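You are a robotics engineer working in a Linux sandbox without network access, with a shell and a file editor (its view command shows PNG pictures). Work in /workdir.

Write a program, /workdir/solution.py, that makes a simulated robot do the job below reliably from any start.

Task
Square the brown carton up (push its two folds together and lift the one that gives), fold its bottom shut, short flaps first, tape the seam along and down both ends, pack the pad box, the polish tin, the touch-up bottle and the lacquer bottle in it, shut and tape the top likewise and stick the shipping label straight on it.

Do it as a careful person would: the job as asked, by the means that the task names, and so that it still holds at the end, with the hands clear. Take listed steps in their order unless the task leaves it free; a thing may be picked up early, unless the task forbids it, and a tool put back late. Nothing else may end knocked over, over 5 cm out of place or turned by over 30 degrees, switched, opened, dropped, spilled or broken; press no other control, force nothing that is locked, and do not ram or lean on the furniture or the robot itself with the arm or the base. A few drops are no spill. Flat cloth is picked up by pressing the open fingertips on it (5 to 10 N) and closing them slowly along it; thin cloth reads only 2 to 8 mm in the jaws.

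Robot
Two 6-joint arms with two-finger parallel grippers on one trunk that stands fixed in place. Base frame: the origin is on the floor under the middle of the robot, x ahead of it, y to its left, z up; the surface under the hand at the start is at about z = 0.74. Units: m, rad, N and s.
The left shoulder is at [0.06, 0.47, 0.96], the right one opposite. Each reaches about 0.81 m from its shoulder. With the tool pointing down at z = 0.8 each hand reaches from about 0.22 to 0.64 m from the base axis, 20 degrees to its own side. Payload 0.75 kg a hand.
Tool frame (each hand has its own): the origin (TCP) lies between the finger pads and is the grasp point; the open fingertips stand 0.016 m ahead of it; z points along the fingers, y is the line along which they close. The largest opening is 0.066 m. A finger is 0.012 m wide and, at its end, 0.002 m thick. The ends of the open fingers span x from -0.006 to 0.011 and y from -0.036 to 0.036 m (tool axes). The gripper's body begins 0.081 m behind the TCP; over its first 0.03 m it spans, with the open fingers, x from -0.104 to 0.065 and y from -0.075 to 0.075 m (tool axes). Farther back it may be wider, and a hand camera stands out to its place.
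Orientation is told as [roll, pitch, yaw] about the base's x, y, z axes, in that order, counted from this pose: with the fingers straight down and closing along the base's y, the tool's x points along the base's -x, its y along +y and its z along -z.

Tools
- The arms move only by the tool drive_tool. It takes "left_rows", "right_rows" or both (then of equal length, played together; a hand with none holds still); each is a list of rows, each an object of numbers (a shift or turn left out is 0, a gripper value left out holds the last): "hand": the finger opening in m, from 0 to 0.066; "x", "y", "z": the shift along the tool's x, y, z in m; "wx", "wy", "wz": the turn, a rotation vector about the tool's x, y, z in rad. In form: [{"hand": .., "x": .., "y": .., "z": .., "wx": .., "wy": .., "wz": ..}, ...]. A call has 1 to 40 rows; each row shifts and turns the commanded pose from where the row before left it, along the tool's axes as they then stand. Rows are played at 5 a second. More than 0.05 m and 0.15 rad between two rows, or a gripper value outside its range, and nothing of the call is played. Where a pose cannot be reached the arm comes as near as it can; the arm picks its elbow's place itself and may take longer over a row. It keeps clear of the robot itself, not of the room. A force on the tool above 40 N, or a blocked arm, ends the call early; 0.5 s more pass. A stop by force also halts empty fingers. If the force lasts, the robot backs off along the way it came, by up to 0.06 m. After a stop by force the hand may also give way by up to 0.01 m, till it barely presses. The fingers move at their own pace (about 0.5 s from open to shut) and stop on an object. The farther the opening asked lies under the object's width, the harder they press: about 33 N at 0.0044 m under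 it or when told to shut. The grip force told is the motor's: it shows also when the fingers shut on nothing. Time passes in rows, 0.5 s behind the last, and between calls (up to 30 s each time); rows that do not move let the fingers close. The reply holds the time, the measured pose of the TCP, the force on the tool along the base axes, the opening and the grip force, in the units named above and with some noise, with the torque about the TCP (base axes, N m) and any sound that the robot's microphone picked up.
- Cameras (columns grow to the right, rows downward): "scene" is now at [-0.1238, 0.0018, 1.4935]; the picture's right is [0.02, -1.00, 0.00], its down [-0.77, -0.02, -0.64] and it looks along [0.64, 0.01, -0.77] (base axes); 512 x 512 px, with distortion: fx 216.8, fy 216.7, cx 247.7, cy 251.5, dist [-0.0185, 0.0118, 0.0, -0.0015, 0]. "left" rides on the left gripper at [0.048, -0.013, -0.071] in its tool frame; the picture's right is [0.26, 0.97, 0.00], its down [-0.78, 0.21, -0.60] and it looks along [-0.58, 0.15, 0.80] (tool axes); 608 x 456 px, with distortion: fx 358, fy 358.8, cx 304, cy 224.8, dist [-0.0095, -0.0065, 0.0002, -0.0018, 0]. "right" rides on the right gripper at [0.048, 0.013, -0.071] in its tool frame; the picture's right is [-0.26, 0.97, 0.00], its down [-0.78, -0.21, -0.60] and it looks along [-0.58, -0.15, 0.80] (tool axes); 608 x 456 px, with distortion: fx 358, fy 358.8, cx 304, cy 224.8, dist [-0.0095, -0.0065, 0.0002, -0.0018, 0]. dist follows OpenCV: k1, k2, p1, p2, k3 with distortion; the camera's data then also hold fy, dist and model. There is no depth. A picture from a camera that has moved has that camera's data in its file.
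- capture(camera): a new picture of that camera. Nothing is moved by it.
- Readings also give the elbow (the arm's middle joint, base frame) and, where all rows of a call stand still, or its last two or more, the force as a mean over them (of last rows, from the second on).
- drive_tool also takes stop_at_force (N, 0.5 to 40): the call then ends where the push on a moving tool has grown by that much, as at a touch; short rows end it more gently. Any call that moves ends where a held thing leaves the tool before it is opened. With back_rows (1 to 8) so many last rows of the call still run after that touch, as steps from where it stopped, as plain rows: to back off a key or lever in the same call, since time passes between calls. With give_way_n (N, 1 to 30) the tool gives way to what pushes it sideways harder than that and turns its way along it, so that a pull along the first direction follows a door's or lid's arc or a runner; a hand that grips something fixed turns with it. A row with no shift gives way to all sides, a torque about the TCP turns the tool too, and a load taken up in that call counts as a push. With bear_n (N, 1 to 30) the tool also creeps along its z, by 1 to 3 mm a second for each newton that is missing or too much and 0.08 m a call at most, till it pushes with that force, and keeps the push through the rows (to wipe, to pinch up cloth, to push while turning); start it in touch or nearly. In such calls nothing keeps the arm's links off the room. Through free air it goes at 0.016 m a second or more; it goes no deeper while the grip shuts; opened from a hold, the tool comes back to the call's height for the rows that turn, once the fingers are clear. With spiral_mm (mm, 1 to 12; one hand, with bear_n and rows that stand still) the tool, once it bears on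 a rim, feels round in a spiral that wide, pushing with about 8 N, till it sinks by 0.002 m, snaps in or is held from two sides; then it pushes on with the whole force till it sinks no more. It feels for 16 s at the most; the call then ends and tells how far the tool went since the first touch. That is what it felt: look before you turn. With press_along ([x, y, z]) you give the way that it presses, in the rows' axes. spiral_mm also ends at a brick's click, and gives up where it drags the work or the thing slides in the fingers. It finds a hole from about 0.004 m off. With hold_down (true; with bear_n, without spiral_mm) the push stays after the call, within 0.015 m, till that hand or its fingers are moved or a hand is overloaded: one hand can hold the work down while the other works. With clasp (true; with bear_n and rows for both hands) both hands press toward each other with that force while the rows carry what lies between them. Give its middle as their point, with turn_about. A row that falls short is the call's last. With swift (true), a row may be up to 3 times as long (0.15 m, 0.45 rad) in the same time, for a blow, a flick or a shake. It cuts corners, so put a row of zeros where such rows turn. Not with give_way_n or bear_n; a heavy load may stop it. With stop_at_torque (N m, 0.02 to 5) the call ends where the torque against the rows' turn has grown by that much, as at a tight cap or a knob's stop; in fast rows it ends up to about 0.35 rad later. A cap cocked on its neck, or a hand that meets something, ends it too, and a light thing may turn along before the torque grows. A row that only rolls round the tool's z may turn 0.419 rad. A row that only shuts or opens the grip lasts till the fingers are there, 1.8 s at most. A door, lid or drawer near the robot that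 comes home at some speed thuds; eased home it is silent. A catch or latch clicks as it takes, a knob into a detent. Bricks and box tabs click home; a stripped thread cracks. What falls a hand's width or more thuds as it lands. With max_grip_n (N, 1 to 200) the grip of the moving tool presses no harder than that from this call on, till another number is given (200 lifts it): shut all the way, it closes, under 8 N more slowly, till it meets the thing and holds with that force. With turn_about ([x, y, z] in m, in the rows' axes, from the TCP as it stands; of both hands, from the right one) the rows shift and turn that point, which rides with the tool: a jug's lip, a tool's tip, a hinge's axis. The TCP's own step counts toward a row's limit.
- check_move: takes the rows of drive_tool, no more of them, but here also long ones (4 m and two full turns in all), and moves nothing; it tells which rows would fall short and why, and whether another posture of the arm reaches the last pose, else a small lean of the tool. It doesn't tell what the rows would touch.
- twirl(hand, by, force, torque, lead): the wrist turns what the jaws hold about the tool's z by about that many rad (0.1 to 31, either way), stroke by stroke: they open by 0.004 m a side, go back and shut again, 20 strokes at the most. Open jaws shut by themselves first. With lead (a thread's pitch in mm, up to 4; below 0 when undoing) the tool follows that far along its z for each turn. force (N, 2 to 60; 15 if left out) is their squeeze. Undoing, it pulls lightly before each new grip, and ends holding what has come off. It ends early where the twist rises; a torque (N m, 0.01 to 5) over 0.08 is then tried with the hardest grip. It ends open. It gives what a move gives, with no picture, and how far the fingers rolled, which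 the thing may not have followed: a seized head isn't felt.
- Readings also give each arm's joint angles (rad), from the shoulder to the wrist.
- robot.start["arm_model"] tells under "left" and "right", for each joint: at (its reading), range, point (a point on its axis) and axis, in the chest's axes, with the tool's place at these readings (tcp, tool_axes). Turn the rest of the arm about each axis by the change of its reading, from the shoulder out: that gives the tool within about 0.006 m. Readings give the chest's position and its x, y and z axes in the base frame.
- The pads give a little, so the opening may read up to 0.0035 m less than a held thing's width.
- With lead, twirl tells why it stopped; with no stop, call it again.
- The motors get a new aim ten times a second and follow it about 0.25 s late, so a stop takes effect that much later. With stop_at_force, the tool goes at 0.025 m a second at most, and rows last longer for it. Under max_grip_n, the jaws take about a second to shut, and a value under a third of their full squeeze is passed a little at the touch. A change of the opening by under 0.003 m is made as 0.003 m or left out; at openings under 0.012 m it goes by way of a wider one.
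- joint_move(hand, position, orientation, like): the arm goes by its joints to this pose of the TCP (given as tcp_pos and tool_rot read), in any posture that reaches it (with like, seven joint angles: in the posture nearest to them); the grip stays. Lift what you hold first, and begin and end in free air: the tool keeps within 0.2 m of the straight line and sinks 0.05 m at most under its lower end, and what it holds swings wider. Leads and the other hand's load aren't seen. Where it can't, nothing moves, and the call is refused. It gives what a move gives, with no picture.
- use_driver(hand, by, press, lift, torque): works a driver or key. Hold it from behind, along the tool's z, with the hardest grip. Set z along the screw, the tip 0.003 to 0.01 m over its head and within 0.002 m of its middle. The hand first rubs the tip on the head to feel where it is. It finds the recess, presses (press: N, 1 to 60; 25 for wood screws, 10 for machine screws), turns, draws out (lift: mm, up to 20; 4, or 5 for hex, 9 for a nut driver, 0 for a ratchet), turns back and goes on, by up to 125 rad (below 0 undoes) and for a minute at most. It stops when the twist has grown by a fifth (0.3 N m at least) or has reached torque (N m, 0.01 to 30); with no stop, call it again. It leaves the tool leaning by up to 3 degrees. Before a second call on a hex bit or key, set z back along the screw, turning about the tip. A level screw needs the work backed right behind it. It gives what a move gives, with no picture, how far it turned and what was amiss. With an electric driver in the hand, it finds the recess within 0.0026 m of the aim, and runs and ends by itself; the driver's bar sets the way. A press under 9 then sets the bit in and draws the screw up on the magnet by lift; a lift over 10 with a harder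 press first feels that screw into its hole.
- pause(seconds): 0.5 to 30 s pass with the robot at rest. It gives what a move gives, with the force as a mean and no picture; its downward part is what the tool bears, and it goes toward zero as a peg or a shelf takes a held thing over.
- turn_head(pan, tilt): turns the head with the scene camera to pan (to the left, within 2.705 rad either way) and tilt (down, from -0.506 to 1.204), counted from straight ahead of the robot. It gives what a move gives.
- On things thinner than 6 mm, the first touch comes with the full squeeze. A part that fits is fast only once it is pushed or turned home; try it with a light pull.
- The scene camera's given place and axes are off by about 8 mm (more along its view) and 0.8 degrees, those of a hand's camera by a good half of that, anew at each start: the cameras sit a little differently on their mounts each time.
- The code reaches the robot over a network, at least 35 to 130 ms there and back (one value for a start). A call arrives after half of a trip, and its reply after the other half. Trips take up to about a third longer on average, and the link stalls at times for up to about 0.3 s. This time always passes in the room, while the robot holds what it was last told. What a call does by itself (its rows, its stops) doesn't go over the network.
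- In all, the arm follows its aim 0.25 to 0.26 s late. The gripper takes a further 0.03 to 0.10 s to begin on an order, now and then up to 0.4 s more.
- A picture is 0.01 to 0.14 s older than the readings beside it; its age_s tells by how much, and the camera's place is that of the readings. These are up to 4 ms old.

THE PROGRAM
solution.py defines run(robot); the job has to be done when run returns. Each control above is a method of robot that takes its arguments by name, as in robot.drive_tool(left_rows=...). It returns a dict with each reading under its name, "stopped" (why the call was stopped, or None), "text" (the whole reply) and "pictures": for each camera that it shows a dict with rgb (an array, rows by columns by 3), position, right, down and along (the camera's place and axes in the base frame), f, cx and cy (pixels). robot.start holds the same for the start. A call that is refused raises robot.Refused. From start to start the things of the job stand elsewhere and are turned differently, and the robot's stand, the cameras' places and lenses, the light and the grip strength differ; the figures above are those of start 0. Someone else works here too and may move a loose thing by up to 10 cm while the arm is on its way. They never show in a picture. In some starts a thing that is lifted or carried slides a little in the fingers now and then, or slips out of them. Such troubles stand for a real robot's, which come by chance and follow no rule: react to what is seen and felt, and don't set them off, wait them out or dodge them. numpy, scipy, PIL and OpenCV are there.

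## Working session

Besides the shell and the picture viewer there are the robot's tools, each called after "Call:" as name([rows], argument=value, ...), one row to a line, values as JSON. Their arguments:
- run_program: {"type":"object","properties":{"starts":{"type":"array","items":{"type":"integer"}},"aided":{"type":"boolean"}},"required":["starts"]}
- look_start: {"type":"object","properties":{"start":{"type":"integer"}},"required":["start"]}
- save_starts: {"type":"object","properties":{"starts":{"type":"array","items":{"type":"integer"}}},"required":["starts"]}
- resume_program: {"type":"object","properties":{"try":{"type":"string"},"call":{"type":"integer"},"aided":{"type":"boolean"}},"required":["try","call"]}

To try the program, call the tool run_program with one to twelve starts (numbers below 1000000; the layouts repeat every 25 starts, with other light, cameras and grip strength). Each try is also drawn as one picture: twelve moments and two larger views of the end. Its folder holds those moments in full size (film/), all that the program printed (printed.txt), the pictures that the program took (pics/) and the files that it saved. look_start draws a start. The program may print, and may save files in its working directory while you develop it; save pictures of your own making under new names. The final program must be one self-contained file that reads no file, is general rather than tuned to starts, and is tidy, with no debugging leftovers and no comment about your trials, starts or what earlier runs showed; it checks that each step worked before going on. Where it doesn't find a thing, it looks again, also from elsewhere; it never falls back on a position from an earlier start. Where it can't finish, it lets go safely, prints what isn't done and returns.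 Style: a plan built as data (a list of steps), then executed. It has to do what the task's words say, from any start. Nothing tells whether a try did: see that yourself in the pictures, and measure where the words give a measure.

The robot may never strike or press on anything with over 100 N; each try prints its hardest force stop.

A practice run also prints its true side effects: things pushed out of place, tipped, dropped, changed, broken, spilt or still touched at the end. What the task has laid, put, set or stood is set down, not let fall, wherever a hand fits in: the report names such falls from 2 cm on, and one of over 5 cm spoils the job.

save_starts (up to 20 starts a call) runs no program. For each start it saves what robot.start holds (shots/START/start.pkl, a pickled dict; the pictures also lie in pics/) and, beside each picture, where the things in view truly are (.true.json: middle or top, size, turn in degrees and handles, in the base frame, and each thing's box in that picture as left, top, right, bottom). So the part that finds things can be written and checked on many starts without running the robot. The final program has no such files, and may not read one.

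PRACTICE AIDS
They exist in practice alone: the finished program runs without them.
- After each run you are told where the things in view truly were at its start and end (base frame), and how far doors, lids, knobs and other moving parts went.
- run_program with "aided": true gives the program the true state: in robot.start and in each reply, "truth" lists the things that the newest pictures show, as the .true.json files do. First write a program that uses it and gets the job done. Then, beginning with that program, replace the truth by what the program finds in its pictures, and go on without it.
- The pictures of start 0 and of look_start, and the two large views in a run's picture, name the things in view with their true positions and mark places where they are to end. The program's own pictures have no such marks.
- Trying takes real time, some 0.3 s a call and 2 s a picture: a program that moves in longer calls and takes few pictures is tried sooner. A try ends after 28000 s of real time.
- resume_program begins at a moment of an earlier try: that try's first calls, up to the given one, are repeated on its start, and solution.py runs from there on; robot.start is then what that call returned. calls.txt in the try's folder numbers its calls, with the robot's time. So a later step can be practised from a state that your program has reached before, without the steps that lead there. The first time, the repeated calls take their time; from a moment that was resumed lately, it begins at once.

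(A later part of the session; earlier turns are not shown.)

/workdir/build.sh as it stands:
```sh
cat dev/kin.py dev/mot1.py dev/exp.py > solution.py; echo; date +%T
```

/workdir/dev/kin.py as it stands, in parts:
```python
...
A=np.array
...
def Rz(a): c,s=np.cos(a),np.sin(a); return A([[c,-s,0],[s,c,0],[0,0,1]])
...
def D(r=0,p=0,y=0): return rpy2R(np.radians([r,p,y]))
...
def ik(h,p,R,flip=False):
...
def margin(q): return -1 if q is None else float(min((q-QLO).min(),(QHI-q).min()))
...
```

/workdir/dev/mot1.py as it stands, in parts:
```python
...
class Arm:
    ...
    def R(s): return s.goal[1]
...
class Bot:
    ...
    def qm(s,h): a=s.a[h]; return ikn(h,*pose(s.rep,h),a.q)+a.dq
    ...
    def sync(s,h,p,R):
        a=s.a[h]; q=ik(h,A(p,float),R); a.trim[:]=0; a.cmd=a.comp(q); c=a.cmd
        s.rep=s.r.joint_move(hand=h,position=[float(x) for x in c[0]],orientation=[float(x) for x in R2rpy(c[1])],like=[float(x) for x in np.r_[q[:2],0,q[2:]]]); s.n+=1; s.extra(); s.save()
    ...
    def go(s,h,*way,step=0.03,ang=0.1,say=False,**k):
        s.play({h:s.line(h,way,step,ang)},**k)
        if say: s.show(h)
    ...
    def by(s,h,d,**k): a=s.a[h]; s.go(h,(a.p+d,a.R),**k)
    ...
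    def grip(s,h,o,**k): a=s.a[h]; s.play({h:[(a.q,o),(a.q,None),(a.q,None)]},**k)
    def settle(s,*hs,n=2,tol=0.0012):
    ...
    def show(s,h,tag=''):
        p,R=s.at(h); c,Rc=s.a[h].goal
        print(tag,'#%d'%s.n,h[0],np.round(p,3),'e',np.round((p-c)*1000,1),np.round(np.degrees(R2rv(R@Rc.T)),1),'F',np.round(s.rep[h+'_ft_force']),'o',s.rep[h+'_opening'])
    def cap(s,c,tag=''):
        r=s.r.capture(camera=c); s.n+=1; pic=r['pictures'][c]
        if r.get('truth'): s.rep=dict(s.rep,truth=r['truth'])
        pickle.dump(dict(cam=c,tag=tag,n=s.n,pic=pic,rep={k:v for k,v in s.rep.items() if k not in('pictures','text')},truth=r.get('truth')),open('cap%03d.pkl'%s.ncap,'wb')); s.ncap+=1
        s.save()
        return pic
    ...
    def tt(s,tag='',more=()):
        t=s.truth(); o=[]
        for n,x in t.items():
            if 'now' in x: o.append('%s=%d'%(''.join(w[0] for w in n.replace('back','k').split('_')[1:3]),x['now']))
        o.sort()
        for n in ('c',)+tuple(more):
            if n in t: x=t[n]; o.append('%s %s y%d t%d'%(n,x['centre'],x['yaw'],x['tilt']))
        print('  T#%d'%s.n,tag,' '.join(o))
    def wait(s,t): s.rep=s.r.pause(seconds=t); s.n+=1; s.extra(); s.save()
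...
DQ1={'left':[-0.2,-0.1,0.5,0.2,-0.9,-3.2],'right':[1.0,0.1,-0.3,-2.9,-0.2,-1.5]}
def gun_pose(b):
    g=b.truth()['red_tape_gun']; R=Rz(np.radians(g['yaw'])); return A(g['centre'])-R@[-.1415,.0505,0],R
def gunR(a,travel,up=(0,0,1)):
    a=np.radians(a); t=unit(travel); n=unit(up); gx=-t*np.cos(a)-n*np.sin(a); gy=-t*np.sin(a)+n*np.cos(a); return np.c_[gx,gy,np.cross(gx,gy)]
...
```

```bash
cd /workdir; cat dev/mot1.py; cat dev/exp.py; cat dev/vis0.py; cat dev/mont.py
```

```text
FRIC=A([0.0022,0.003,0.006,0.0035,0.004,0.0025]); FRIC_LOAD=A([0,0.0017,0,0,0,0]); SAG=A([0,0.0031,0.0026,0.011,0,0])
STIFF=A([70,420,360,60,70,12.])
def axes(h,q):
    s=SG[h]; p,R,e,w=fk(h,q,True); Ra=Rz(s*q[0]); Rf=Ra@Ry(q[1]+q[2]); R4=Rf@Rz(s*q[3])
    return [(SH[h],A([0,0,s])),(SH[h],Ra[:,1]),(e,Ra[:,1]),(w,s*Rf[:,2]),(w,R4[:,1]),(w,s*R[:,2])]
def grav(h,q,load=None):
    p,R,e,w=fk(h,q,True); ms=[(0.8,SH[h]+(e-SH[h])*0.68,1),(0.32,e+(w-e)*0.35,2),(0.41,e+(w-e)*0.8,3),(0.12,w+R[:,2]*0.045,4),(0.6,w+R[:,2]*0.105-R[:,0]*0.015,5)]
    if load is not None: ms.append((load[0],p+R@load[1],5))
    return A([sum(np.cross(c-o,[0,0,-9.81*m])@a for m,c,k in ms if k>=j) for j,(o,a) in enumerate(axes(h,q))])
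def ikn(h,p,R,near):
    qs=[q for q in (ik(h,p,R),ik(h,p,R,True)) if q is not None]
    if not qs: raise RuntimeError('no ik %s %s'%(h,p))
    return min(qs,key=lambda q:np.abs(q-near).max())
class Arm:
    def __init__(s,h,rep):
        s.h=h; s.dq=np.zeros(6); s.cmd=pose(rep,h); s.q=ik(h,*s.cmd); s.dir=np.zeros(6); s.trim=np.zeros(6); s.load=None; s.force=np.zeros(3)
    @property
    def goal(s): return fk(s.h,s.q)
    @property
    def p(s): return s.goal[0]
    @property
    def R(s): return s.goal[1]
    def comp(s,q):
        g=grav(s.h,q); f=FRIC+FRIC_LOAD*abs(g)
        s.dir=np.clip(s.dir+(q-s.q)/f*2,-1,1); s.q=q
        p,R=fk(s.h,q); tau=A([np.cross(p-o,s.force)@a for o,a in axes(s.h,q)])
        if s.load is not None: tau=tau-(grav(s.h,q,s.load)-g)
        return fk(s.h,q-s.dq+s.dir*f-SAG*g+s.trim+tau/STIFF)
class Bot:
    def __init__(s,robot,dq=None):
        s.r=robot; s.rep=robot.start; s.a={h:Arm(h,s.rep) for h in SH}; s.n=0; s.ncap=0; s.L=s.a['left']; s.Rt=s.a['right']
        for h in dq or (): s.a[h].dq=np.radians(dq[h]); s.a[h].q=s.a[h].q+s.a[h].dq
    def qm(s,h): a=s.a[h]; return ikn(h,*pose(s.rep,h),a.q)+a.dq
    def at(s,h): return fk(h,s.qm(h))
    def sync(s,h,p,R):
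        a=s.a[h]; q=ik(h,A(p,float),R); a.trim[:]=0; a.cmd=a.comp(q); c=a.cmd
        s.rep=s.r.joint_move(hand=h,position=[float(x) for x in c[0]],orientation=[float(x) for x in R2rpy(c[1])],like=[float(x) for x in np.r_[q[:2],0,q[2:]]]); s.n+=1; s.extra(); s.save()
    def line(s,h,way,step=0.03,ang=0.1):
        a=s.a[h]; p,R=a.goal; q=a.q; out=[]
        for w in way:
            p1,R1=A(w[0],float),w[1]; hand=w[2] if len(w)>2 else None
            rv=R2rv(R.T@R1); n=max(1,int(np.ceil(max(np.linalg.norm(p1-p)/step,np.linalg.norm(rv)/ang)-1e-6)))
            for i in range(1,n+1):
                q=ikn(h,p+(p1-p)*i/n,R@rv2R(rv*i/n),q); out.append((q,hand))
                if margin(q)<0: print('LIMIT',h,np.round(q,2))
            p,R=p1,R1
        return out
    def play(s,tr,force=None,**k):
        f0={h:s.a[h].force for h in tr}
        n=max(len(v) for v in tr.values())
        for i in range(0,n,40):
            args={}
            for h,v in tr.items():
                a=s.a[h]; v=v+[(v[-1][0],None)]*(n-len(v)); p,R=a.cmd; rows=[]
                for j,(q,hand) in enumerate(v[i:i+40]):
                    if force and h in force: a.force=f0[h]+(A(force[h],float)-f0[h])*(i+j+1)/n
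                    p1,R1=a.comp(q); d=R.T@(p1-p); w=R2rv(R.T@R1)
                    r=dict(zip(('x','y','z','wx','wy','wz'),map(float,np.r_[d,w])))
                    if hand is not None: r['hand']=float(hand)
                    rows.append(r); p,R=p1,R1
                args[h+'_rows']=rows; a.cmd=(p,R)
            s.rep=s.r.drive_tool(**args,**k); s.n+=1; s.extra()
            if s.rep['stopped']:
                for h in SH:
                    a=s.a[h]; a.cmd=pose(s.rep,h); a.q=s.qm(h); a.dir[:]=0; a.force=np.zeros(3)
            s.save(args)
            if s.rep['stopped']: break
        return s.rep
    def save(s,args=None):
        pickle.dump(dict(n=s.n,args=args,arms={h:dict(vars(a)) for h,a in s.a.items()},rep={a:v for a,v in s.rep.items() if a!='pictures'}),open('moves.pkl','ab'))
    def go(s,h,*way,step=0.03,ang=0.1,say=False,**k):
        s.play({h:s.line(h,way,step,ang)},**k)
        if say: s.show(h)
    def go2(s,l,r,step=0.03,ang=0.1,say=False,**k):
        s.play({'left':s.line('left',l,step,ang),'right':s.line('right',r,step,ang)},**k)
        if say: s.show('left'); s.show('right')
    def by(s,h,d,**k): a=s.a[h]; s.go(h,(a.p+d,a.R),**k)
    def push(s,n=6,**f): s.play({h:[(s.a[h].q,None)]*n for h in f},force=f)
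    def grip(s,h,o,**k): a=s.a[h]; s.play({h:[(a.q,o),(a.q,None),(a.q,None)]},**k)
    def settle(s,*hs,n=2,tol=0.0012):
        for i in range(n):
            tr={}
            for h in hs:
                a=s.a[h]; e=a.q-s.qm(h)
                if np.linalg.norm(s.at(h)[0]-a.p)<tol and abs(e).max()<0.012: continue
                a.trim=a.trim+e; a.dir=np.where(abs(e)>0.002,np.sign(e),a.dir); tr[h]=[(a.q,None)]*2
            if not tr: break
            s.play(tr)
    def extra(s):
        for l in s.rep['text'].split('\n'):
            if not l.startswith(('left_','right_','time:','chest ','head pan','left joints allow','right joints allow','stops so far','truth')): print('   >',s.n,l[:200])
    def show(s,h,tag=''):
        p,R=s.at(h); c,Rc=s.a[h].goal
        print(tag,'#%d'%s.n,h[0],np.round(p,3),'e',np.round((p-c)*1000,1),np.round(np.degrees(R2rv(R@Rc.T)),1),'F',np.round(s.rep[h+'_ft_force']),'o',s.rep[h+'_opening'])
    def cap(s,c,tag=''):
        r=s.r.capture(camera=c); s.n+=1; pic=r['pictures'][c]
        if r.get('truth'): s.rep=dict(s.rep,truth=r['truth'])
        pickle.dump(dict(cam=c,tag=tag,n=s.n,pic=pic,rep={k:v for k,v in s.rep.items() if k not in('pictures','text')},truth=r.get('truth')),open('cap%03d.pkl'%s.ncap,'wb')); s.ncap+=1
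        s.save()
        return pic
    def truth(s):
        return {x['name'].replace('brown carton','c').replace(' ','_'):x for x in s.rep.get('truth') or []}
    def tt(s,tag='',more=()):
        t=s.truth(); o=[]
        for n,x in t.items():
            if 'now' in x: o.append('%s=%d'%(''.join(w[0] for w in n.replace('back','k').split('_')[1:3]),x['now']))
        o.sort()
        for n in ('c',)+tuple(more):
            if n in t: x=t[n]; o.append('%s %s y%d t%d'%(n,x['centre'],x['yaw'],x['tilt']))
        print('  T#%d'%s.n,tag,' '.join(o))
    def wait(s,t): s.rep=s.r.pause(seconds=t); s.n+=1; s.extra(); s.save()
    def restore(s,run,call):
        import glob
        f=open(glob.glob('/workdir/runs/%s*/moves.pkl'%run)[0],'rb')
        while 1:
            m=pickle.load(f)
            if m['n']==call: break
        for h in SH: vars(s.a[h]).update(m['arms'][h])
        s.n=call
        if 'left_tcp_pos' not in s.rep: s.rep=m['rep']
        s.save()
DQ1={'left':[-0.2,-0.1,0.5,0.2,-0.9,-3.2],'right':[1.0,0.1,-0.3,-2.9,-0.2,-1.5]}
def gun_pose(b):
    g=b.truth()['red_tape_gun']; R=Rz(np.radians(g['yaw'])); return A(g['centre'])-R@[-.1415,.0505,0],R
def gunR(a,travel,up=(0,0,1)):
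    a=np.radians(a); t=unit(travel); n=unit(up); gx=-t*np.cos(a)-n*np.sin(a); gy=-t*np.sin(a)+n*np.cos(a); return np.c_[gx,gy,np.cross(gx,gy)]
def swing(b,h,p,R,flip=None,step=0.07):
    a=b.a[h]; q=ikn(h,A(p,float),R,a.q) if flip is None else ik(h,A(p,float),R,flip)
    n=int(np.ceil(max(abs((q-a.q)*[1,1,1,.8,1,.7]).max()/step,np.linalg.norm(p-a.p)/0.025,1)))
    return [(a.q+(q-a.q)*i/n,None) for i in range(1,n+1)]
def run(robot):
    b=Bot(robot,DQ1); b.restore('012',15)
    X=0.363; C=A([0,0,0.016])+A([-0.004,0,0])
    b.cap('scene')
    def arc(f,R,r=0.14):
        f=np.radians(f); return A([X,0.050-r*np.cos(f),0.7435+r*np.sin(f)])-R@C,R
    RR=D(0,-25,90)
    def sweep(f0,f1,F,l=None):
        b.go2(l or [b.L.goal],[arc(f,RR) for f in np.linspace(f0,f1,8)[1:]],step=0.01,force=dict(left=[0,-F,0],right=[0,F,0])); b.show('right'); b.tt(f1)
    tip=b.L.p+b.L.R@C
    sweep(15,35,4)
    R=D(0,-33,-90); sweep(35,65,1,[(tip-R@C,R)])
    b.cap('scene')
    b.go('left',(b.L.p+[0,0.03,0.03],b.L.R),([X,0.33,0.95],b.L.R),step=0.015,force=dict(left=[0,0,0])); b.tt('left away')
    b.cap('scene')
    b.go('right',*[arc(f,RR,0.141) for f in (60,55,50,45,40,35,30)],step=0.01); b.tt('back to 30');b.wait(3); b.tt()
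    b.cap('scene'); b.cap('right')
class Cam:
    def __init__(s,pic):
        s.rgb=pic['rgb']; s.p=A(pic['position'],float); M=np.c_[pic['right'],pic['down'],pic['along']]
        U,_,V=np.linalg.svd(M); s.R=U@V; s.f=A([pic['f'],pic['fy']]); s.c=A([pic['cx'],pic['cy']]); s.dist=A(pic['dist'],float)
        s.K=A([[s.f[0],0,s.c[0]],[0,s.f[1],s.c[1]],[0,0,1]])
    def proj(s,P,p=None,R=None):
        p=s.p if p is None else p; R=s.R if R is None else R
        X=(A(P,float)-p)@R; z=np.maximum(X[...,2],1e-3); x=np.clip(X[...,0]/z,-3,3); y=np.clip(X[...,1]/z,-3,3); r=np.minimum(x*x+y*y,2.5)
        k1,k2,p1,p2,k3=s.dist; g=1+k1*r+k2*r*r
        return np.stack([x*g+2*p1*x*y+p2*(r+2*x*x),y*g+p1*(r+2*y*y)+2*p2*x*y],-1)*s.f+s.c
    def ray(s,uv):
        n=cv2.undistortPoints(A(uv,float).reshape(-1,1,2),s.K,s.dist).reshape(-1,2); return np.c_[n,np.ones(len(n))]@s.R.T
    def onz(s,uv,z):
        d=s.ray(uv); return s.p+d*((z-s.p[2])/d[:,2])[:,None]
def loadall(f):
    o=[];f=open(f,'rb')
    while 1:
        try:o.append(pickle.load(f))
        except EOFError: return o
import glob
def caps(n,st=''): return [pickle.load(open(f,'rb')) for f in sorted(glob.glob(glob.glob('/workdir/runs/%03d_start%s*'%(n,st))[0]+'/cap*.pkl'))]
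np.set_printoptions(suppress=True,linewidth=200)
CAL1={'left':(np.radians([-0.2,-0.1,0.5,0.2,-0.9,-3.2]),np.radians([-0.1,0.2,0.6]),A([-2,-2,8])*1e-3),'right':(np.radians([1.0,0.1,-0.3,-2.9,-0.2,-1.5]),np.radians([-0.5,0.6,0.1]),A([2,-2,-2])*1e-3)}
def calcam(d,CAL=CAL1):
    c=Cam(d['pic']); h=d['cam']
    if h=='scene': return c
    pt,Rt=pose(d['rep'],h); q0=q6(d['rep'],h); q=min([ik(h,pt,Rt),ik(h,pt,Rt,True)],key=lambda q:abs(q-q0).max()); dq,dr,dp=CAL[h]; p,R=fk(h,q+dq)
    c.p=p+R@(Rt.T@(c.p-pt)+dp); c.R=R@Rt.T@c.R@rv2R(dr); c.tcp=(p,R); return c
def rect(c,o,u,v,nu,nv,res,grid=0.01):
    U,V=np.meshgrid(np.arange(nu)*res,np.arange(nv)*res); P=A(o)+U[...,None]*A(u)+V[...,None]*A(v); uv=c.proj(P).astype(np.float32)
    im=cv2.remap(np.ascontiguousarray(c.rgb[:,:,::-1]),uv[...,0],uv[...,1],cv2.INTER_CUBIC); im=(255*(im/255.)**0.7).astype(np.uint8)
    g=round(grid/res)
    for i in range(0,nu,g):
        for j in range(0,nv,g): cv2.circle(im,(i,j),1 if i%(5*g) or j%(5*g) else 2,(0,255,255) if i%(5*g) or j%(5*g) else (255,0,0),-1)
    return im
import sys,pickle,glob,cv2,numpy as np
run=glob.glob('/workdir/runs/%03d_*'%int(sys.argv[1]))[0]
sc=float(sys.argv[2]); cols=int(sys.argv[3])
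fs=sorted(glob.glob(run+'/cap*.pkl'))
idx=[int(a) for a in sys.argv[4:]] or range(len(fs))
ims=[]
for i in idx:
    d=pickle.load(open(fs[i],'rb')); im=np.ascontiguousarray(d['pic']['rgb'][:,:,::-1])
    if d['cam']!='scene': im=cv2.rotate(im,cv2.ROTATE_180)
    else: im=cv2.resize(im[130:358,96:400],(608,456),interpolation=cv2.INTER_CUBIC)
    im=cv2.resize(im,None,fx=sc,fy=sc,interpolation=cv2.INTER_AREA if sc<1 else cv2.INTER_CUBIC)
    cv2.putText(im,'%d %s %s'%(i,d['cam'][0],d['tag']),(4,14),0,0.45,(0,255,255),1); ims.append(im)
while len(ims)%cols: ims.append(ims[0]*0)
cv2.imwrite('/tmp/m.png',np.vstack([np.hstack(ims[i:i+cols]) for i in range(0,len(ims),cols)]))
```

View /workdir/start0/pics/000_scene.png

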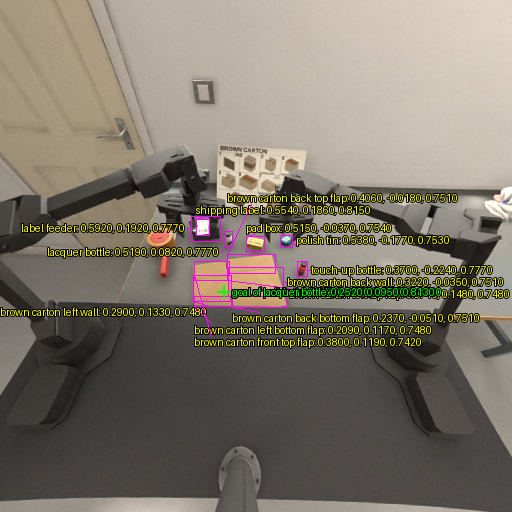

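Call:
look_start(start=1)

```text
time: 0.0
left_tcp_pos: [0.31, 0.1701, 1.07]
left_tool_rot: [0.01, 0.008, -0.002]
left_ft_force: [0.8, 0.2, -0.6]
left_ft_torque: [0.04, 0.03, 0.0]
left_opening: 0.066
left_grip_force: 0.0
left_joint angles: [0.876, 0.117, 0.0, 1.393, 0.002, 1.648, 0.873]
left_elbow: [0.12, 0.3981, 1.2509]
right_tcp_pos: [0.3364, -0.1045, 1.0368]
right_tool_rot: [-0.012, 0.01, 0.005]
right_ft_force: [0.6, 0.0, -0.3]
right_ft_torque: [0.04, -0.03, 0.01]
right_opening: 0.066
right_grip_force: 0.1
right_joint angles: [0.923, 0.361, 0.0, 1.152, 0.002, 1.644, 0.918]
right_elbow: [0.1578, -0.3409, 1.2188]
chest position: [-0.0, -0.0, 0.9599]
chest axes: [[1.0, 0.0004, 0.0], [-0.0004, 1.0, 0.0], [0.0, 0.0, 1.0]]
head pan, tilt: [0.065, 0.883]
pictures: runs/015_start1/pics/000_scene.png, runs/015_start1/pics/000_right.png, runs/015_start1/pics/000_left.png
```

```bash
cd /workdir; ls shots/1 shots/1/pics; python -c "
import json
for x in json.load(open('shots/1/pics/000_scene.true.json')) if isinstance(json.load(open('shots/1/pics/000_scene.true.json')),list) else json.load(open('shots/1/pics/000_scene.true.json')).values(): print(x)
" | cut -c1-600
```

```text
shots/1:
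pics
start.pkl

shots/1/pics:
000_left.json
000_left.png
000_left.true.json
000_right.json
000_right.png
000_right.true.json
000_scene.json
000_scene.png
000_scene.true.json
0.0
[{'name': 'brown carton', 'centre': [0.363, 0.145, 0.742], 'size': [0.2, 0.101, 0.004], 'yaw': -90.0, 'tilt': 0, 'foot_top_z': [0.74, 0.743]}, {'name': 'pad box', 'centre': [0.604, 0.056, 0.754], 'size': [0.07, 0.042, 0.028], 'yaw': 46.0, 'tilt': 0, 'foot_top_z': [0.74, 0.768], 'box': [244, 230, 260, 245]}, {'name': 'brown carton inside', 'top': [0.318, 0.145, 0.813], 'size': [0.188, 0.128], 'yaw': -90.0}, {'name': 'polish tin', 'centre': [0.437, -0.235, 0.753], 'size': [0.052, 0.052, 0.026], 'yaw': 12.0, 'tilt': 0, 'foot_top_z': [0.74, 0.766], 'box': [309, 261, 322, 274]}, {'name': 'touch-up 
```

```bash
cd /workdir; python -c "
import json
d=json.load(open('shots/1/pics/000_scene.true.json'))
for k,v in d.items():
    if isinstance(v,list):
        for x in v: print(x)
    else: print(k,v)
" | cut -c1-420; cat runs/014_start1/printed.txt | head -40; ls runs/014_start1 runs/014_start1/film
```

```text
time_s 0.0
{'name': 'brown carton', 'centre': [0.363, 0.145, 0.742], 'size': [0.2, 0.101, 0.004], 'yaw': -90.0, 'tilt': 0, 'foot_top_z': [0.74, 0.743]}
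{'name': 'pad box', 'centre': [0.604, 0.056, 0.754], 'size': [0.07, 0.042, 0.028], 'yaw': 46.0, 'tilt': 0, 'foot_top_z': [0.74, 0.768], 'box': [244, 230, 260, 245]}
{'name': 'brown carton inside', 'top': [0.318, 0.145, 0.813], 'size': [0.188, 0.128], 'yaw': -90.0}
{'name': 'polish tin', 'centre': [0.437, -0.235, 0.753], 'size': [0.052, 0.052, 0.026], 'yaw': 12.0, 'tilt': 0, 'foot_top_z': [0.74, 0.766], 'box': [309, 261, 322, 274]}
{'name': 'touch-up bottle', 'centre': [0.598, -0.302, 0.777], 'size': [0.03, 0.029, 0.074], 'yaw': -30.0, 'tilt': 0, 'foot_top_z': [0.74, 0.814], 'box': [322, 232, 332, 246]}
{'name': 'lacquer bottle', 'centre': [0.612, -0.198, 0.777], 'size': [0.03, 0.029, 0.074], 'yaw': -174.0, 'tilt': 0, 'foot_top_z': [0.74, 0.814], 'box': [300, 228, 308, 242]}
{'name': 'shipping label', 'centre': [0.576, 0.24, 0.815], 'size': [0.076, 0.09, 0.0], 'yaw': -90.0, 'tilt': 0, 'foot_top_z': [0.814, 0.816], 'box': [203, 223, 219, 237]}
{'name': 'brown carton back wall', 'centre': [0.363, 0.005, 0.751], 'moves': 'turns', 'axis': [-1.0, 0.0, 0.0], 'pivot': [0.363, -0.095, 0.749], 'now': 178.0, 'shut_open': [90.0, 0.0], 'box': [234, 267, 284, 291]}
{'name': 'brown carton back bottom flap', 'centre': [0.277, 0.005, 0.751], 'handles': [[0.249, -0.027, 0.751]], 'moves': 'turns', 'axis': [0.0, -1.0, 0.0], 'pivot': [0.312, 0.005, 0.751], 'now': 0.0, 'shut_open': [90.0, 0.0], 'box': [234, 287, 284, 307]}
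{'name': 'brown carton left bottom flap', 'centre': [0.28, 0.175, 0.748], 'handles': [[0.253, 0.153, 0.749]], 'moves': 'turns', 'axis': [0.0, -1.0, 0.03], 'pivot': [0.316, 0.175, 0.748], 'now': 0.0, 'shut_open': [90.0, 0.0], 'box': [199, 285, 234, 303]}
{'name': 'brown carton back top flap', 'centre': [0.449, 0.005, 0.751], 'handles': [[0.477, 0.005, 0.751]], 'moves': 'turns', 'axis': [0.0, 1.0, 0.0], 'pivot': [0.414, 0.005, 0.751], 'now': 0.0, 'shut_open': [90.0, 0.0], 'box': [239, 256, 283, 271]}
{'name': 'brown carton left wall', 'centre': [0.363, 0.175, 0.748], 'moves': 'turns', 'axis': [-1.0, 0.0, 0.0], 'pivot': [0.363, 0.105, 0.749], 'now': 2.0, 'shut_open': [90.0, 0.0], 'box': [201, 267, 238, 286]}
{'name': 'brown carton front bottom flap', 'centre': [0.277, 0.145, 0.742], 'handles': [[0.249, 0.177, 0.742]], 'moves': 'turns', 'axis': [0.0, 1.0, 0.0], 'pivot': [0.312, 0.145, 0.742], 'now': 0.0, 'shut_open': [90.0, 0.0], 'box': [199, 289, 248, 306]}
{'name': 'brown carton left top flap', 'centre': [0.445, 0.175, 0.748], 'handles': [[0.473, 0.175, 0.748]], 'moves': 'turns', 'axis': [0.0, 1.0, -0.03], 'pivot': [0.41, 0.175, 0.748], 'now': 0.0, 'shut_open': [90.0, 0.0], 'box': [207, 255, 239, 268]}
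{'name': 'brown carton front top flap', 'centre': [0.449, 0.145, 0.742], 'handles': [[0.477, 0.145, 0.742]], 'moves': 'turns', 'axis': [0.0, -1.0, 0.0], 'pivot': [0.414, 0.145, 0.742], 'now': 0.0, 'shut_open': [90.0, 0.0]}
{'name': 'red tape gun', 'centre': [0.406, 0.384, 0.769], 'size': [0.307, 0.125, 0.058], 'yaw': 2.0, 'tilt': 0, 'foot_top_z': [0.74, 0.798], 'handles': [[0.314, 0.364, 0.769]], 'box': [160, 234, 196, 296]}
 #17 r [ 0.366 -0.081  0.837] e [ 3.  -5.5  0.1] [ 0.  -0.  -0.3] F [-1. -7. -7.] o 0.066
  T#17 35 ft=0 kt=0 kw=151 lb=0 lt=0 lw=28 rb=0 rt=0 rw=28 c [0.362, 0.149, 0.746] y-90 t2
 #18 r [ 0.368 -0.024  0.883] e [ 4.6 -4.8 -0.2] [ 0.1 -0.1 -0.4] F [ -8. -14.   1.] o 0.066
  T#18 65 kb=0 kt=0 kw=116 lb=0 lt=0 lw=63 rb=0 rt=0 rw=63 c [0.362, 0.15, 0.744] y-90 t1
   > 20 heard: thud
  T#20 left away kb=0 kt=0 kw=158 lb=0 lw=21 rb=1 rt=0 rw=21 c [0.371, 0.234, 0.742] y-92 t0
  T#22 back to 30 kb=0 kt=0 kw=158 lb=0 lw=21 rb=1 rt=0 rw=21 c [0.371, 0.234, 0.742] y-92 t0
  T#23  kb=0 kt=0 kw=158 lb=0 lw=21 rb=1 rt=0 rw=21 c [0.371, 0.234, 0.742] y-92 t0
runs/014_start1:
calls.txt
cap000.pkl
cap001.pkl
cap002.pkl
cap003.pkl
cap004.pkl
film
film.png
moves.pkl
pics
printed.txt
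solution.py

runs/014_start1/film:
00_19s.png
01_21s.png
02_21s.png
03_26s.png
04_26s.png
05_26s.png
06_30s.png
07_30s.png
08_37s.png
09_37s.png
10_37s.png
11_37s.png
```

View /workdir/runs/015_start1/pics/000_scene.png

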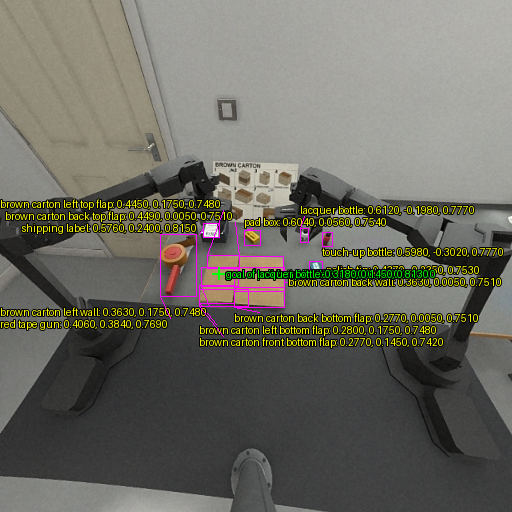

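```bash
cd /workdir; for r in 003 004 005 006 007 009; do echo $r $(ls runs/${r}_start1/cap*.pkl 2>/dev/null | wc -l) $(ls runs/${r}_start1/pics | wc -l); done; cat runs/009_start1/solution.py | tail -30
```

```text
003 0 8
004 0 16
005 13 32
006 6 18
007 7 20
009 0 6
    def truth(s,rep=None):
        t=(rep or s.rep).get('truth') or []
        return {x['name'].replace('brown carton','c').replace(' ','_'):x for x in t}
    def tt(s,tag='',more=()):
        t=s.truth(); o=[]
        for n,x in t.items():
            if 'now' in x: o.append('%s=%d'%(''.join(w[0] for w in n.split('_')[1:])+('k' if 'back' in n else ''),x['now']))
        for n in ('c',)+tuple(more):
            if n in t: x=t[n]; o.append('%s %s y%d t%d'%(n,x['centre'],x['yaw'],x['tilt']))
        print('  T',tag,' '.join(sorted(o)))
    def wait(s,t): s.rep=s.r.pause(seconds=t); s.n+=1
def run(robot):
    b=Bot(robot); rng=np.random.default_rng(2)
    b.go2([([0.3,0.3,1.0],D())],[([0.3,-0.3,1.0],D())],say=False)
    out=[]
    for k in range(10):
        while 1:
            p=A([rng.uniform(.27,.55),rng.uniform(.17,.4),rng.uniform(.92,1.05)]); e=[rng.uniform(-30,30),rng.uniform(-45,10),rng.uniform(-60,20)]
            q=ik('left',p,D(*e))
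            if margin(q)>0.25 and q[4]>0.4 and abs(q[3])<1.4 and q[2]>0.6: break
        b.go2([(p,D(*e))],[(p*[1,-1,1],D(-e[0],e[1],-e[2]))],say=False)
        for j in range(5):
            sg=rng.choice([-1,1],6); n=[4,4,8,4,4][j]; v=[0.012,0.012,0.006,0.025,0.012][j]
            tr={h:[fk(h,q+sg*v*i)+(None,) for i in range(1,n+1)] for h in SH}; q=q+sg*v*n
            b.play(tr)
            r={h:(q.copy(),sg,v,ik(h,*pose(b.rep,h))-q,b.rep[h+'_ft_force'],b.rep[h+'_ft_torque']) for h in SH}
            if j==4:
                b.wait(2); r['after']={h:ik(h,*pose(b.rep,h))-q for h in SH}
            out.append(r)
    pickle.dump(out,open('servo.pkl','wb'))
```

```bash
cd /workdir; python dev/mont.py 5 0.6 4; cp /tmp/m.png /tmp/m5.png; python dev/mont.py 6 0.8 3
```

```text
(no output)
```

View /tmp/m5.png

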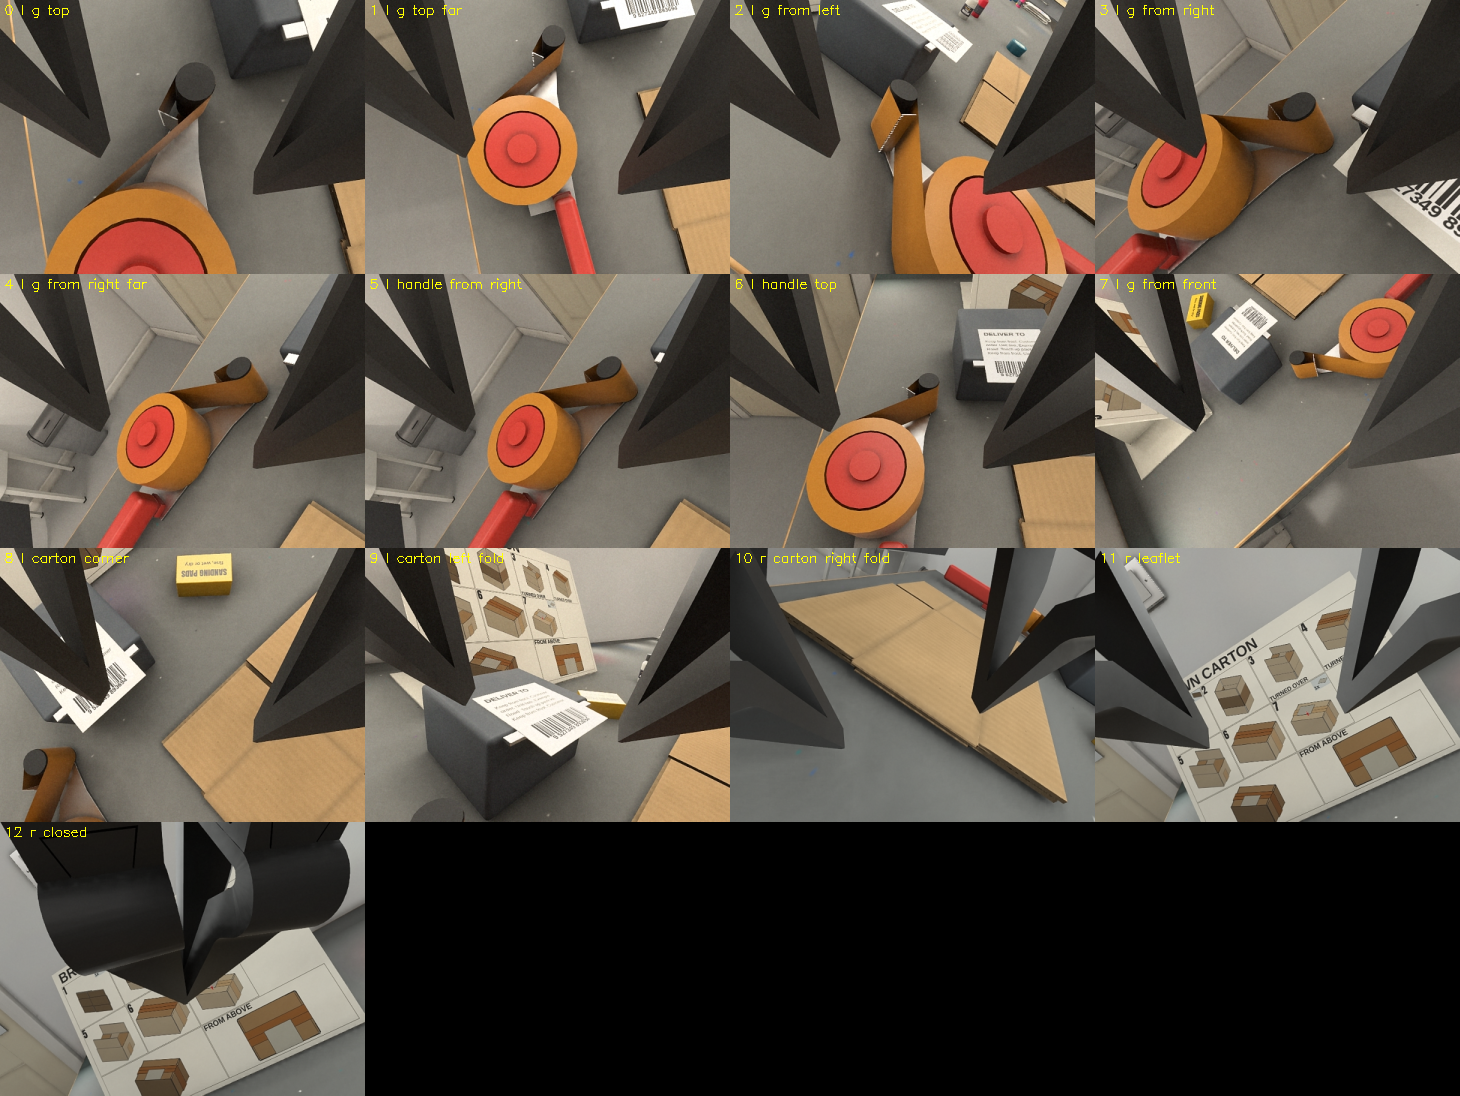

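```bash
cd /workdir; cat > /tmp/t.py <<'E'
exec(open('/workdir/dev/kin.py').read()); exec(open('/workdir/dev/mot1.py').read())
np.set_printoptions(suppress=True,linewidth=200,precision=2)
for beta in (33,):
  TG=(A([-0.187,0.0316,-0.003]),D(0,-beta,0))
  def tool(p,R): return A(p)+R@TG[0],R@TG[1]
  for c in ([0.406,0.384],[0.46,0.28],[0.40,0.53],[0.4,0.28]):
    o=A(c+[0.769])-A([-.1415,.0505,0]); p,R=tool(o,np.eye(3)); print('pick',c,p,ik('left',p,R))
  for az in (90,70,50,30):
    t=Rz(np.radians(az))@[1,0,0]
    for C,z in (([0.42,0.05],0.85),([0.42,0.05],0.92),([0.45,0.12],0.92)):
      print('az',az,C,z)
      for s,dz,a in ((-0.112,-0.04,105),(-0.1,0.012,100),(-0.05,0.012,60),(0.1,0.012,35),(0.112,-0.04,35),(0.112,-0.04,70)):
        o=A(C+[z+dz])+t*s; p,R=tool(o,gunR(a,t)); q=ik('left',p,R); print('   ',s,a,p,q,'%.2f'%margin(q))
E
python /tmp/t.py
```

```text
pick [0.406, 0.384] [0.36 0.37 0.77] [ 0.5   0.32  2.6  -2.39  0.39  2.86]
pick [0.46, 0.28] [0.41 0.26 0.77] [ 0.7   0.46  2.21 -1.55  0.36  2.17]
pick [0.4, 0.53] [0.35 0.51 0.77] [-0.22  0.29  2.69  2.85  0.43 -3.06]
pick [0.4, 0.28] [0.35 0.26 0.77] [ 0.84  0.4   2.38 -1.66  0.42  2.42]
az 90 [0.42, 0.05] 0.85
    -0.112 105 [ 0.42 -0.14  0.98] None -1.00
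    -0.1 100 [ 0.42 -0.11  1.04] None -1.00
    -0.05 60 [0.42 0.07 1.04] [ 1.06  0.21  1.73 -1.24  0.69 -0.98] 1.01
    0.1 35 [0.42 0.29 1.  ] [ 0.46 -0.19  2.53  3.07  0.45  1.09] -0.02
    0.112 35 [0.42 0.3  0.94] [ 0.41 -0.02  2.6   3.02  0.7   1.11] 0.04
    0.112 70 [0.42 0.2  1.  ] [ 0.88 -0.02  2.16 -1.45  0.56 -0.92] 0.95
az 90 [0.42, 0.05] 0.92
    -0.112 105 [ 0.42 -0.14  1.05] None -1.00
    -0.1 100 [ 0.42 -0.11  1.11] None -1.00
    -0.05 60 [0.42 0.07 1.11] [ 1.06  0.15  1.57 -1.02  0.78 -1.28] 1.07
    0.1 35 [0.42 0.29 1.07] [ 0.46 -0.36  2.4   2.93  0.15  1.24] 0.13
    0.112 35 [0.42 0.3  1.01] [ 0.41 -0.26  2.52  2.92  0.37  1.22] 0.13
    0.112 70 [0.42 0.2  1.07] [ 0.88 -0.12  2.02 -1.1   0.63 -1.34] 1.09
az 90 [0.45, 0.12] 0.92
    -0.112 105 [ 0.45 -0.07  1.05] None -1.00
    -0.1 100 [ 0.45 -0.04  1.11] None -1.00
    -0.05 60 [0.45 0.14 1.11] [ 0.89  0.01  1.74 -0.97  0.62 -1.37] 1.21
    0.1 35 [0.45 0.36 1.07] [ 0.11 -0.33  2.37  1.91  0.38  2.13] 0.74
    0.112 35 [0.45 0.37 1.01] [ 0.06 -0.22  2.47  2.23  0.52  1.74] 0.63
    0.112 70 [0.45 0.27 1.07] [ 0.64 -0.21  2.11 -0.99  0.43 -1.57] 1.00
az 70 [0.42, 0.05] 0.85
    -0.112 105 [ 0.36 -0.13  0.98] [ 1.35  1.    0.52 -0.96  1.26 -2.15] 0.22
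    -0.1 100 [ 0.37 -0.1   1.04] [ 1.31  0.79  0.73 -0.92  1.19 -2.11] 0.44
    -0.05 60 [0.43 0.06 1.04] [ 0.91  0.13  1.83 -1.12  0.25 -1.31] 1.09
    0.1 35 [0.5  0.27 1.  ] [0.18 0.11 2.16 1.98 0.68 1.87] 0.94
    0.112 35 [0.51 0.28 0.94] [0.15 0.25 2.2  2.11 0.78 1.66] 0.91
    0.112 70 [0.47 0.19 1.  ] [ 0.62  0.05  2.08 -1.93  0.05 -0.77] 1.03
az 70 [0.42, 0.05] 0.92
    -0.112 105 [ 0.36 -0.13  1.05] None -1.00
    -0.1 100 [ 0.37 -0.1   1.11] None -1.00
    -0.05 60 [0.43 0.06 1.11] [ 0.91  0.07  1.67 -0.6   0.4  -1.85] 1.15
    0.1 35 [0.5  0.27 1.07] [ 0.18 -0.02  2.06  1.67  0.62  2.26] 0.80
    0.112 35 [0.51 0.28 1.01] [0.15 0.08 2.13 1.87 0.68 1.98] 0.97
    0.112 70 [0.47 0.19 1.07] [ 0.62 -0.05  1.94 -0.2   0.22 -2.51] 0.55
az 70 [0.45, 0.12] 0.92
    -0.112 105 [ 0.39 -0.06  1.05] [ 1.26  0.63  0.98 -0.97  1.14 -2.13] 0.59
    -0.1 100 [ 0.4  -0.03  1.11] [ 1.21  0.5   0.99 -0.89  1.13 -2.19] 0.72
    -0.05 60 [0.46 0.13 1.11] [ 0.72 -0.03  1.8  -0.17  0.3  -2.35] 0.70
    0.1 35 [0.53 0.34 1.07] [-0.03  0.05  1.96  1.55  0.81  2.29] 0.76
    0.112 35 [0.54 0.35 1.01] [-0.06  0.15  2.03  1.68  0.85  2.07] 0.98
    0.112 70 [0.5  0.26 1.07] [ 0.39 -0.08  1.97  0.62  0.27  2.86] 0.20
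az 50 [0.42, 0.05] 0.85
    -0.112 105 [ 0.3  -0.1   0.98] [ 1.38  0.55  1.35 -1.11  0.79 -1.95] 0.67
    -0.1 100 [ 0.32 -0.08  1.04] [ 1.32  0.41  1.37 -0.96  0.76 -2.09] 0.81
    -0.05 60 [0.43 0.06 1.04] [0.75 0.15 1.81 1.11 0.26 2.52] 0.53
    0.1 35 [0.57 0.23 1.  ] [0.15 0.45 1.63 1.52 0.96 2.2 ] 0.77
    0.112 35 [0.58 0.24 0.94] [0.13 0.56 1.64 1.59 0.98 2.06] 0.66
    0.112 70 [0.52 0.16 1.  ] [0.46 0.23 1.82 1.33 0.4  2.  ] 0.99
az 50 [0.42, 0.05] 0.92
    -0.112 105 [ 0.3  -0.1   1.05] [ 1.38  0.49  1.21 -0.96  0.89 -2.18] 0.73
    -0.1 100 [ 0.32 -0.08  1.11] [ 1.32  0.39  1.17 -0.81  0.9  -2.32] 0.73
    -0.05 60 [0.43 0.06 1.11] [0.75 0.09 1.65 0.61 0.41 3.04] 0.01
    0.1 35 [0.57 0.23 1.07] [0.15 0.36 1.52 1.39 0.98 2.44] 0.61
    0.112 35 [0.58 0.24 1.01] [0.13 0.44 1.57 1.47 0.99 2.28] 0.78
    0.112 70 [0.52 0.16 1.07] [0.46 0.15 1.69 0.92 0.5  2.45] 0.61
az 50 [0.45, 0.12] 0.92
    -0.112 105 [ 0.33 -0.03  1.05] [ 1.28  0.28  1.55 -1.02  0.75 -2.12] 0.93
    -0.1 100 [ 0.35 -0.01  1.11] [ 1.21  0.18  1.48 -0.8   0.75 -2.33] 0.72
    -0.05 60 [0.46 0.13 1.11] [0.55 0.03 1.73 0.88 0.53 2.7 ] 0.35
    0.1 35 [0.6  0.3  1.07] [-0.01  0.44  1.39  1.34  1.14  2.46] 0.59
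    0.112 35 [0.61 0.31 1.01] [-0.03  0.53  1.43  1.39  1.13  2.32] 0.70
    0.112 70 [0.55 0.23 1.07] [0.27 0.16 1.68 1.03 0.66 2.26] 0.79
az 30 [0.42, 0.05] 0.85
    -0.112 105 [ 0.26 -0.05  0.98] [ 1.35  0.26  1.82 -1.35  0.4  -1.86] 0.96
    -0.1 100 [ 0.28 -0.03  1.04] [ 1.26  0.15  1.76 -0.84  0.37 -2.37] 0.69
    -0.05 60 [0.44 0.06 1.04] [0.62 0.26 1.66 1.21 0.69 2.22] 0.83
    0.1 35 [0.63 0.16 1.  ] [0.2  0.91 0.8  1.28 1.3  2.55] 0.32
    0.112 35 [0.64 0.17 0.94] [0.19 1.01 0.77 1.3  1.29 2.47] 0.21
    0.112 70 [0.55 0.12 1.  ] [0.4  0.48 1.43 1.14 0.8  2.02] 0.74
az 30 [0.42, 0.05] 0.92
    -0.112 105 [ 0.26 -0.05  1.05] [ 1.35  0.17  1.7  -0.94  0.49 -2.32] 0.74
    -0.1 100 [ 0.28 -0.03  1.11] [ 1.26  0.1   1.59 -0.55  0.54 -2.69] 0.36
    -0.05 60 [0.44 0.06 1.11] [0.62 0.2  1.5  1.   0.79 2.51] 0.54
    0.1 35 [0.63 0.16 1.07] [0.2  0.89 0.59 1.23 1.37 2.77] 0.28
    0.112 35 [0.64 0.17 1.01] [0.19 0.95 0.65 1.25 1.35 2.65] 0.27
    0.112 70 [0.55 0.12 1.07] [0.4  0.42 1.29 0.99 0.9  2.26] 0.80
az 30 [0.45, 0.12] 0.92
    -0.112 105 [0.29 0.02 1.05] [ 1.21 -0.01  1.93 -0.91  0.36 -2.4 ] 0.66
    -0.1 100 [0.31 0.04 1.11] [ 1.11 -0.07  1.8  -0.34  0.44 -2.94] 0.11
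    -0.05 60 [0.47 0.13 1.11] [0.44 0.17 1.54 1.06 0.94 2.37] 0.68
    0.1 35 [0.66 0.23 1.07] None -1.00
    0.112 35 [0.67 0.24 1.01] None -1.00
    0.112 70 [0.58 0.19 1.07] [0.24 0.44 1.25 1.02 1.04 2.17] 0.78
```

```bash
cd /workdir; cat > dev/exp.py <<'E'
def run(robot):
    b=Bot(robot,DQ1)
    TG=(A([-0.187,0.0316,-0.003]),D(0,-30,0))
    def tool(p,R): return A(p)+R@TG[0],R@TG[1]
    o,G=gun_pose(b); p,R=tool(o,G)
    b.sync('right',[0.33,-0.2,1.0],D())
    b.sync('left',p+[0,0,0.15],R); b.grip('left',0.05)
    print(b.rep['left_joint angles'], b.L.q)
    b.go('left',(p+[0,0,0.04],R),step=0.02); b.settle('left'); b.cap('left','above')
    b.go('left',(p,R),step=0.01); b.settle('left'); b.show('left'); b.wait(1); b.show('left')
    print(b.rep['left_joint angles'], b.L.q)
    b.grip('left',0.0); b.show('left'); b.cap('left','gripped'); b.tt('',['red_tape_gun'])
    b.by('left',[0,0,0.08],step=0.01); b.wait(2); b.show('left'); b.cap('left','lifted'); b.tt('',['red_tape_gun'])
    print(b.L.q-b.qm('left'))
    b.cap('scene')
    b.wait(10); b.show('left'); b.cap('left','lifted'); b.tt('',['red_tape_gun'])
E
sh build.sh
```

```text
06:09:35
```

Call:
run_program(starts=[1], aided=true)

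```text
start 1: the program ran to its end; ended at 31 s after 18 calls; force stops 0; side effects: parcel gun is still touched; picture: runs/016_start1/film.png
truly, at the start (base frame, m): brown carton middle [0.363, 0.145, 0.742], turned -90.0 degrees; pad box middle [0.604, 0.056, 0.754], turned 46.0 degrees; brown carton inside top [0.318, 0.145, 0.813], turned -90.0 degrees; polish tin middle [0.437, -0.235, 0.753], turned 12.0 degrees; touch-up bottle middle [0.598, -0.302, 0.777], turned -30.0 degrees; lacquer bottle middle [0.612, -0.198, 0.777], turned -174.0 degrees; shipping label middle [0.576, 0.24, 0.815], turned -90.0 degrees; brown carton back wall middle [0.363, 0.005, 0.751], turned to 178.0 degrees (shut 90.0, open 0.0); brown carton back bottom flap middle [0.277, 0.005, 0.751], turned to 0.0 degrees (shut 90.0, open 0.0); brown carton left bottom flap middle [0.28, 0.175, 0.748], turned to 0.0 degrees (shut 90.0, open 0.0); brown carton back top flap middle [0.449, 0.005, 0.751], turned to 0.0 degrees (shut 90.0, open 0.0); brown carton left wall middle [0.363, 0.175, 0.748], turned to 2.0 degrees (shut 90.0, open 0.0); brown carton front bottom flap middle [0.277, 0.145, 0.742], turned to 0.0 degrees (shut 90.0, open 0.0); brown carton left top flap middle [0.445, 0.175, 0.748], turned to 0.0 degrees (shut 90.0, open 0.0); brown carton front top flap middle [0.449, 0.145, 0.742], turned to 0.0 degrees (shut 90.0, open 0.0); red tape gun middle [0.406, 0.384, 0.769], turned 2.0 degrees
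truly, at the end (base frame, m): brown carton middle [0.363, 0.145, 0.742], turned -90.0 degrees; pad box middle [0.604, 0.056, 0.754], turned 46.0 degrees; brown carton inside top [0.318, 0.145, 0.813], turned -90.0 degrees; polish tin middle [0.437, -0.235, 0.753], turned 12.0 degrees; touch-up bottle middle [0.598, -0.302, 0.777], turned -30.0 degrees; lacquer bottle middle [0.612, -0.198, 0.777], turned -174.0 degrees; shipping label middle [0.576, 0.24, 0.815], turned -90.0 degrees; red tape gun middle [0.405, 0.386, 0.839], turned 3.0 degrees; brown carton left wall middle [0.363, 0.175, 0.748], turned to 2.0 degrees (shut 90.0, open 0.0); brown carton left bottom flap middle [0.28, 0.175, 0.748], turned to 0.0 degrees (shut 90.0, open 0.0); brown carton left top flap middle [0.445, 0.175, 0.748], turned to 0.0 degrees (shut 90.0, open 0.0); brown carton front bottom flap middle [0.277, 0.145, 0.742], turned to 0.0 degrees (shut 90.0, open 0.0); brown carton front top flap middle [0.449, 0.145, 0.742], turned to 0.0 degrees (shut 90.0, open 0.0); label feeder middle [0.614, 0.24, 0.777], turned -90.0 degrees; brown carton right wall middle [0.363, -0.025, 0.744], turned to 2.0 degrees (shut 90.0, open 0.0); brown carton back wall middle [0.363, 0.005, 0.751], turned to 178.0 degrees (shut 90.0, open 0.0)
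truly, parts that move: brown carton back wall turns from 90 (shut) to 0 (open) degrees: 178 at the start, 178 to 178 on the way, 178 at the end; brown carton back bottom flap turns from 90 (shut) to 0 (open) degrees: 0 at the start, 0 to 0 on the way, 0 at the end; brown carton left bottom flap turns from 90 (shut) to 0 (open) degrees: 0 at the start, 0 to 0 on the way, 0 at the end; brown carton back top flap turns from 90 (shut) to 0 (open) degrees: 0 at the start, 0 to 0 on the way, 0 at the end; brown carton left wall turns from 90 (shut) to 0 (open) degrees: 2 at the start, 2 to 2 on the way, 2 at the end; brown carton front bottom flap turns from 90 (shut) to 0 (open) degrees: 0 at the start, 0 to 0 on the way, 0 at the end; brown carton left top flap turns from 90 (shut) to 0 (open) degrees: 0 at the start, 0 to 0 on the way, 0 at the end; brown carton front top flap turns from 90 (shut) to 0 (open) degrees: 0 at the start, 0 to 0 on the way, 0 at the end
[0.501, -0.236, 0.0, 2.428, -0.518, 0.557, 0.983] [ 0.49975837 -0.23977852  2.44048297 -0.51863374  0.53981716  0.92916831]
 #9 l [0.362 0.363 0.766] e [ 0.7 -0.4  0.1] [-0.1 -0.2  0. ] F [-3.  2.  6.] o 0.0499
 #10 l [0.362 0.363 0.766] e [ 0.9 -0.5  0.2] [-0.1 -0.2  0. ] F [-2.  1.  5.] o 0.0499
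[0.504, 0.312, 0.0, 2.546, -2.187, 0.333, 2.738] [ 0.49975837  0.30793417  2.55903008 -2.18388227  0.31678137  2.6819827 ]
 #11 l [0.363 0.364 0.766] e [ 1.5  0.2 -0. ] [-0.1 -0.3  0.4] F [-4.  0.  6.] o 0.0218
  T#12  fb=0 ft=0 kb=0 kt=0 kw=178 lb=0 lt=0 lw=2 red_tape_gun [0.407, 0.383, 0.769] y3 t0
 #14 l [0.357 0.369 0.841] e [-4.2  5.2 -5.3] [0.6 0.6 0.8] F [  3.  -0. -10.] o 0.0216
  T#15  fb=0 ft=0 kb=0 kw=178 lb=0 lt=0 lw=2 c [0.363, 0.145, 0.742] y-90 t0 red_tape_gun [0.403, 0.387, 0.837] y3 t9
[ 0.00255936 -0.00839397 -0.01399319  0.03166054 -0.00481384 -0.03976365]
 #17 l [0.359 0.368 0.843] e [-2.3  4.4 -3.3] [0.5 0.3 0.8] F [ 3. -0. -8.] o 0.0216
  T#18  fb=0 ft=0 kb=0 kw=178 lb=0 lt=0 lw=2 c [0.363, 0.145, 0.742] y-90 t0 red_tape_gun [0.405, 0.386, 0.839] y3 t9
```

```bash
cd /workdir; python dev/mont.py 16 0.7 3
```

```text
(no output)
```

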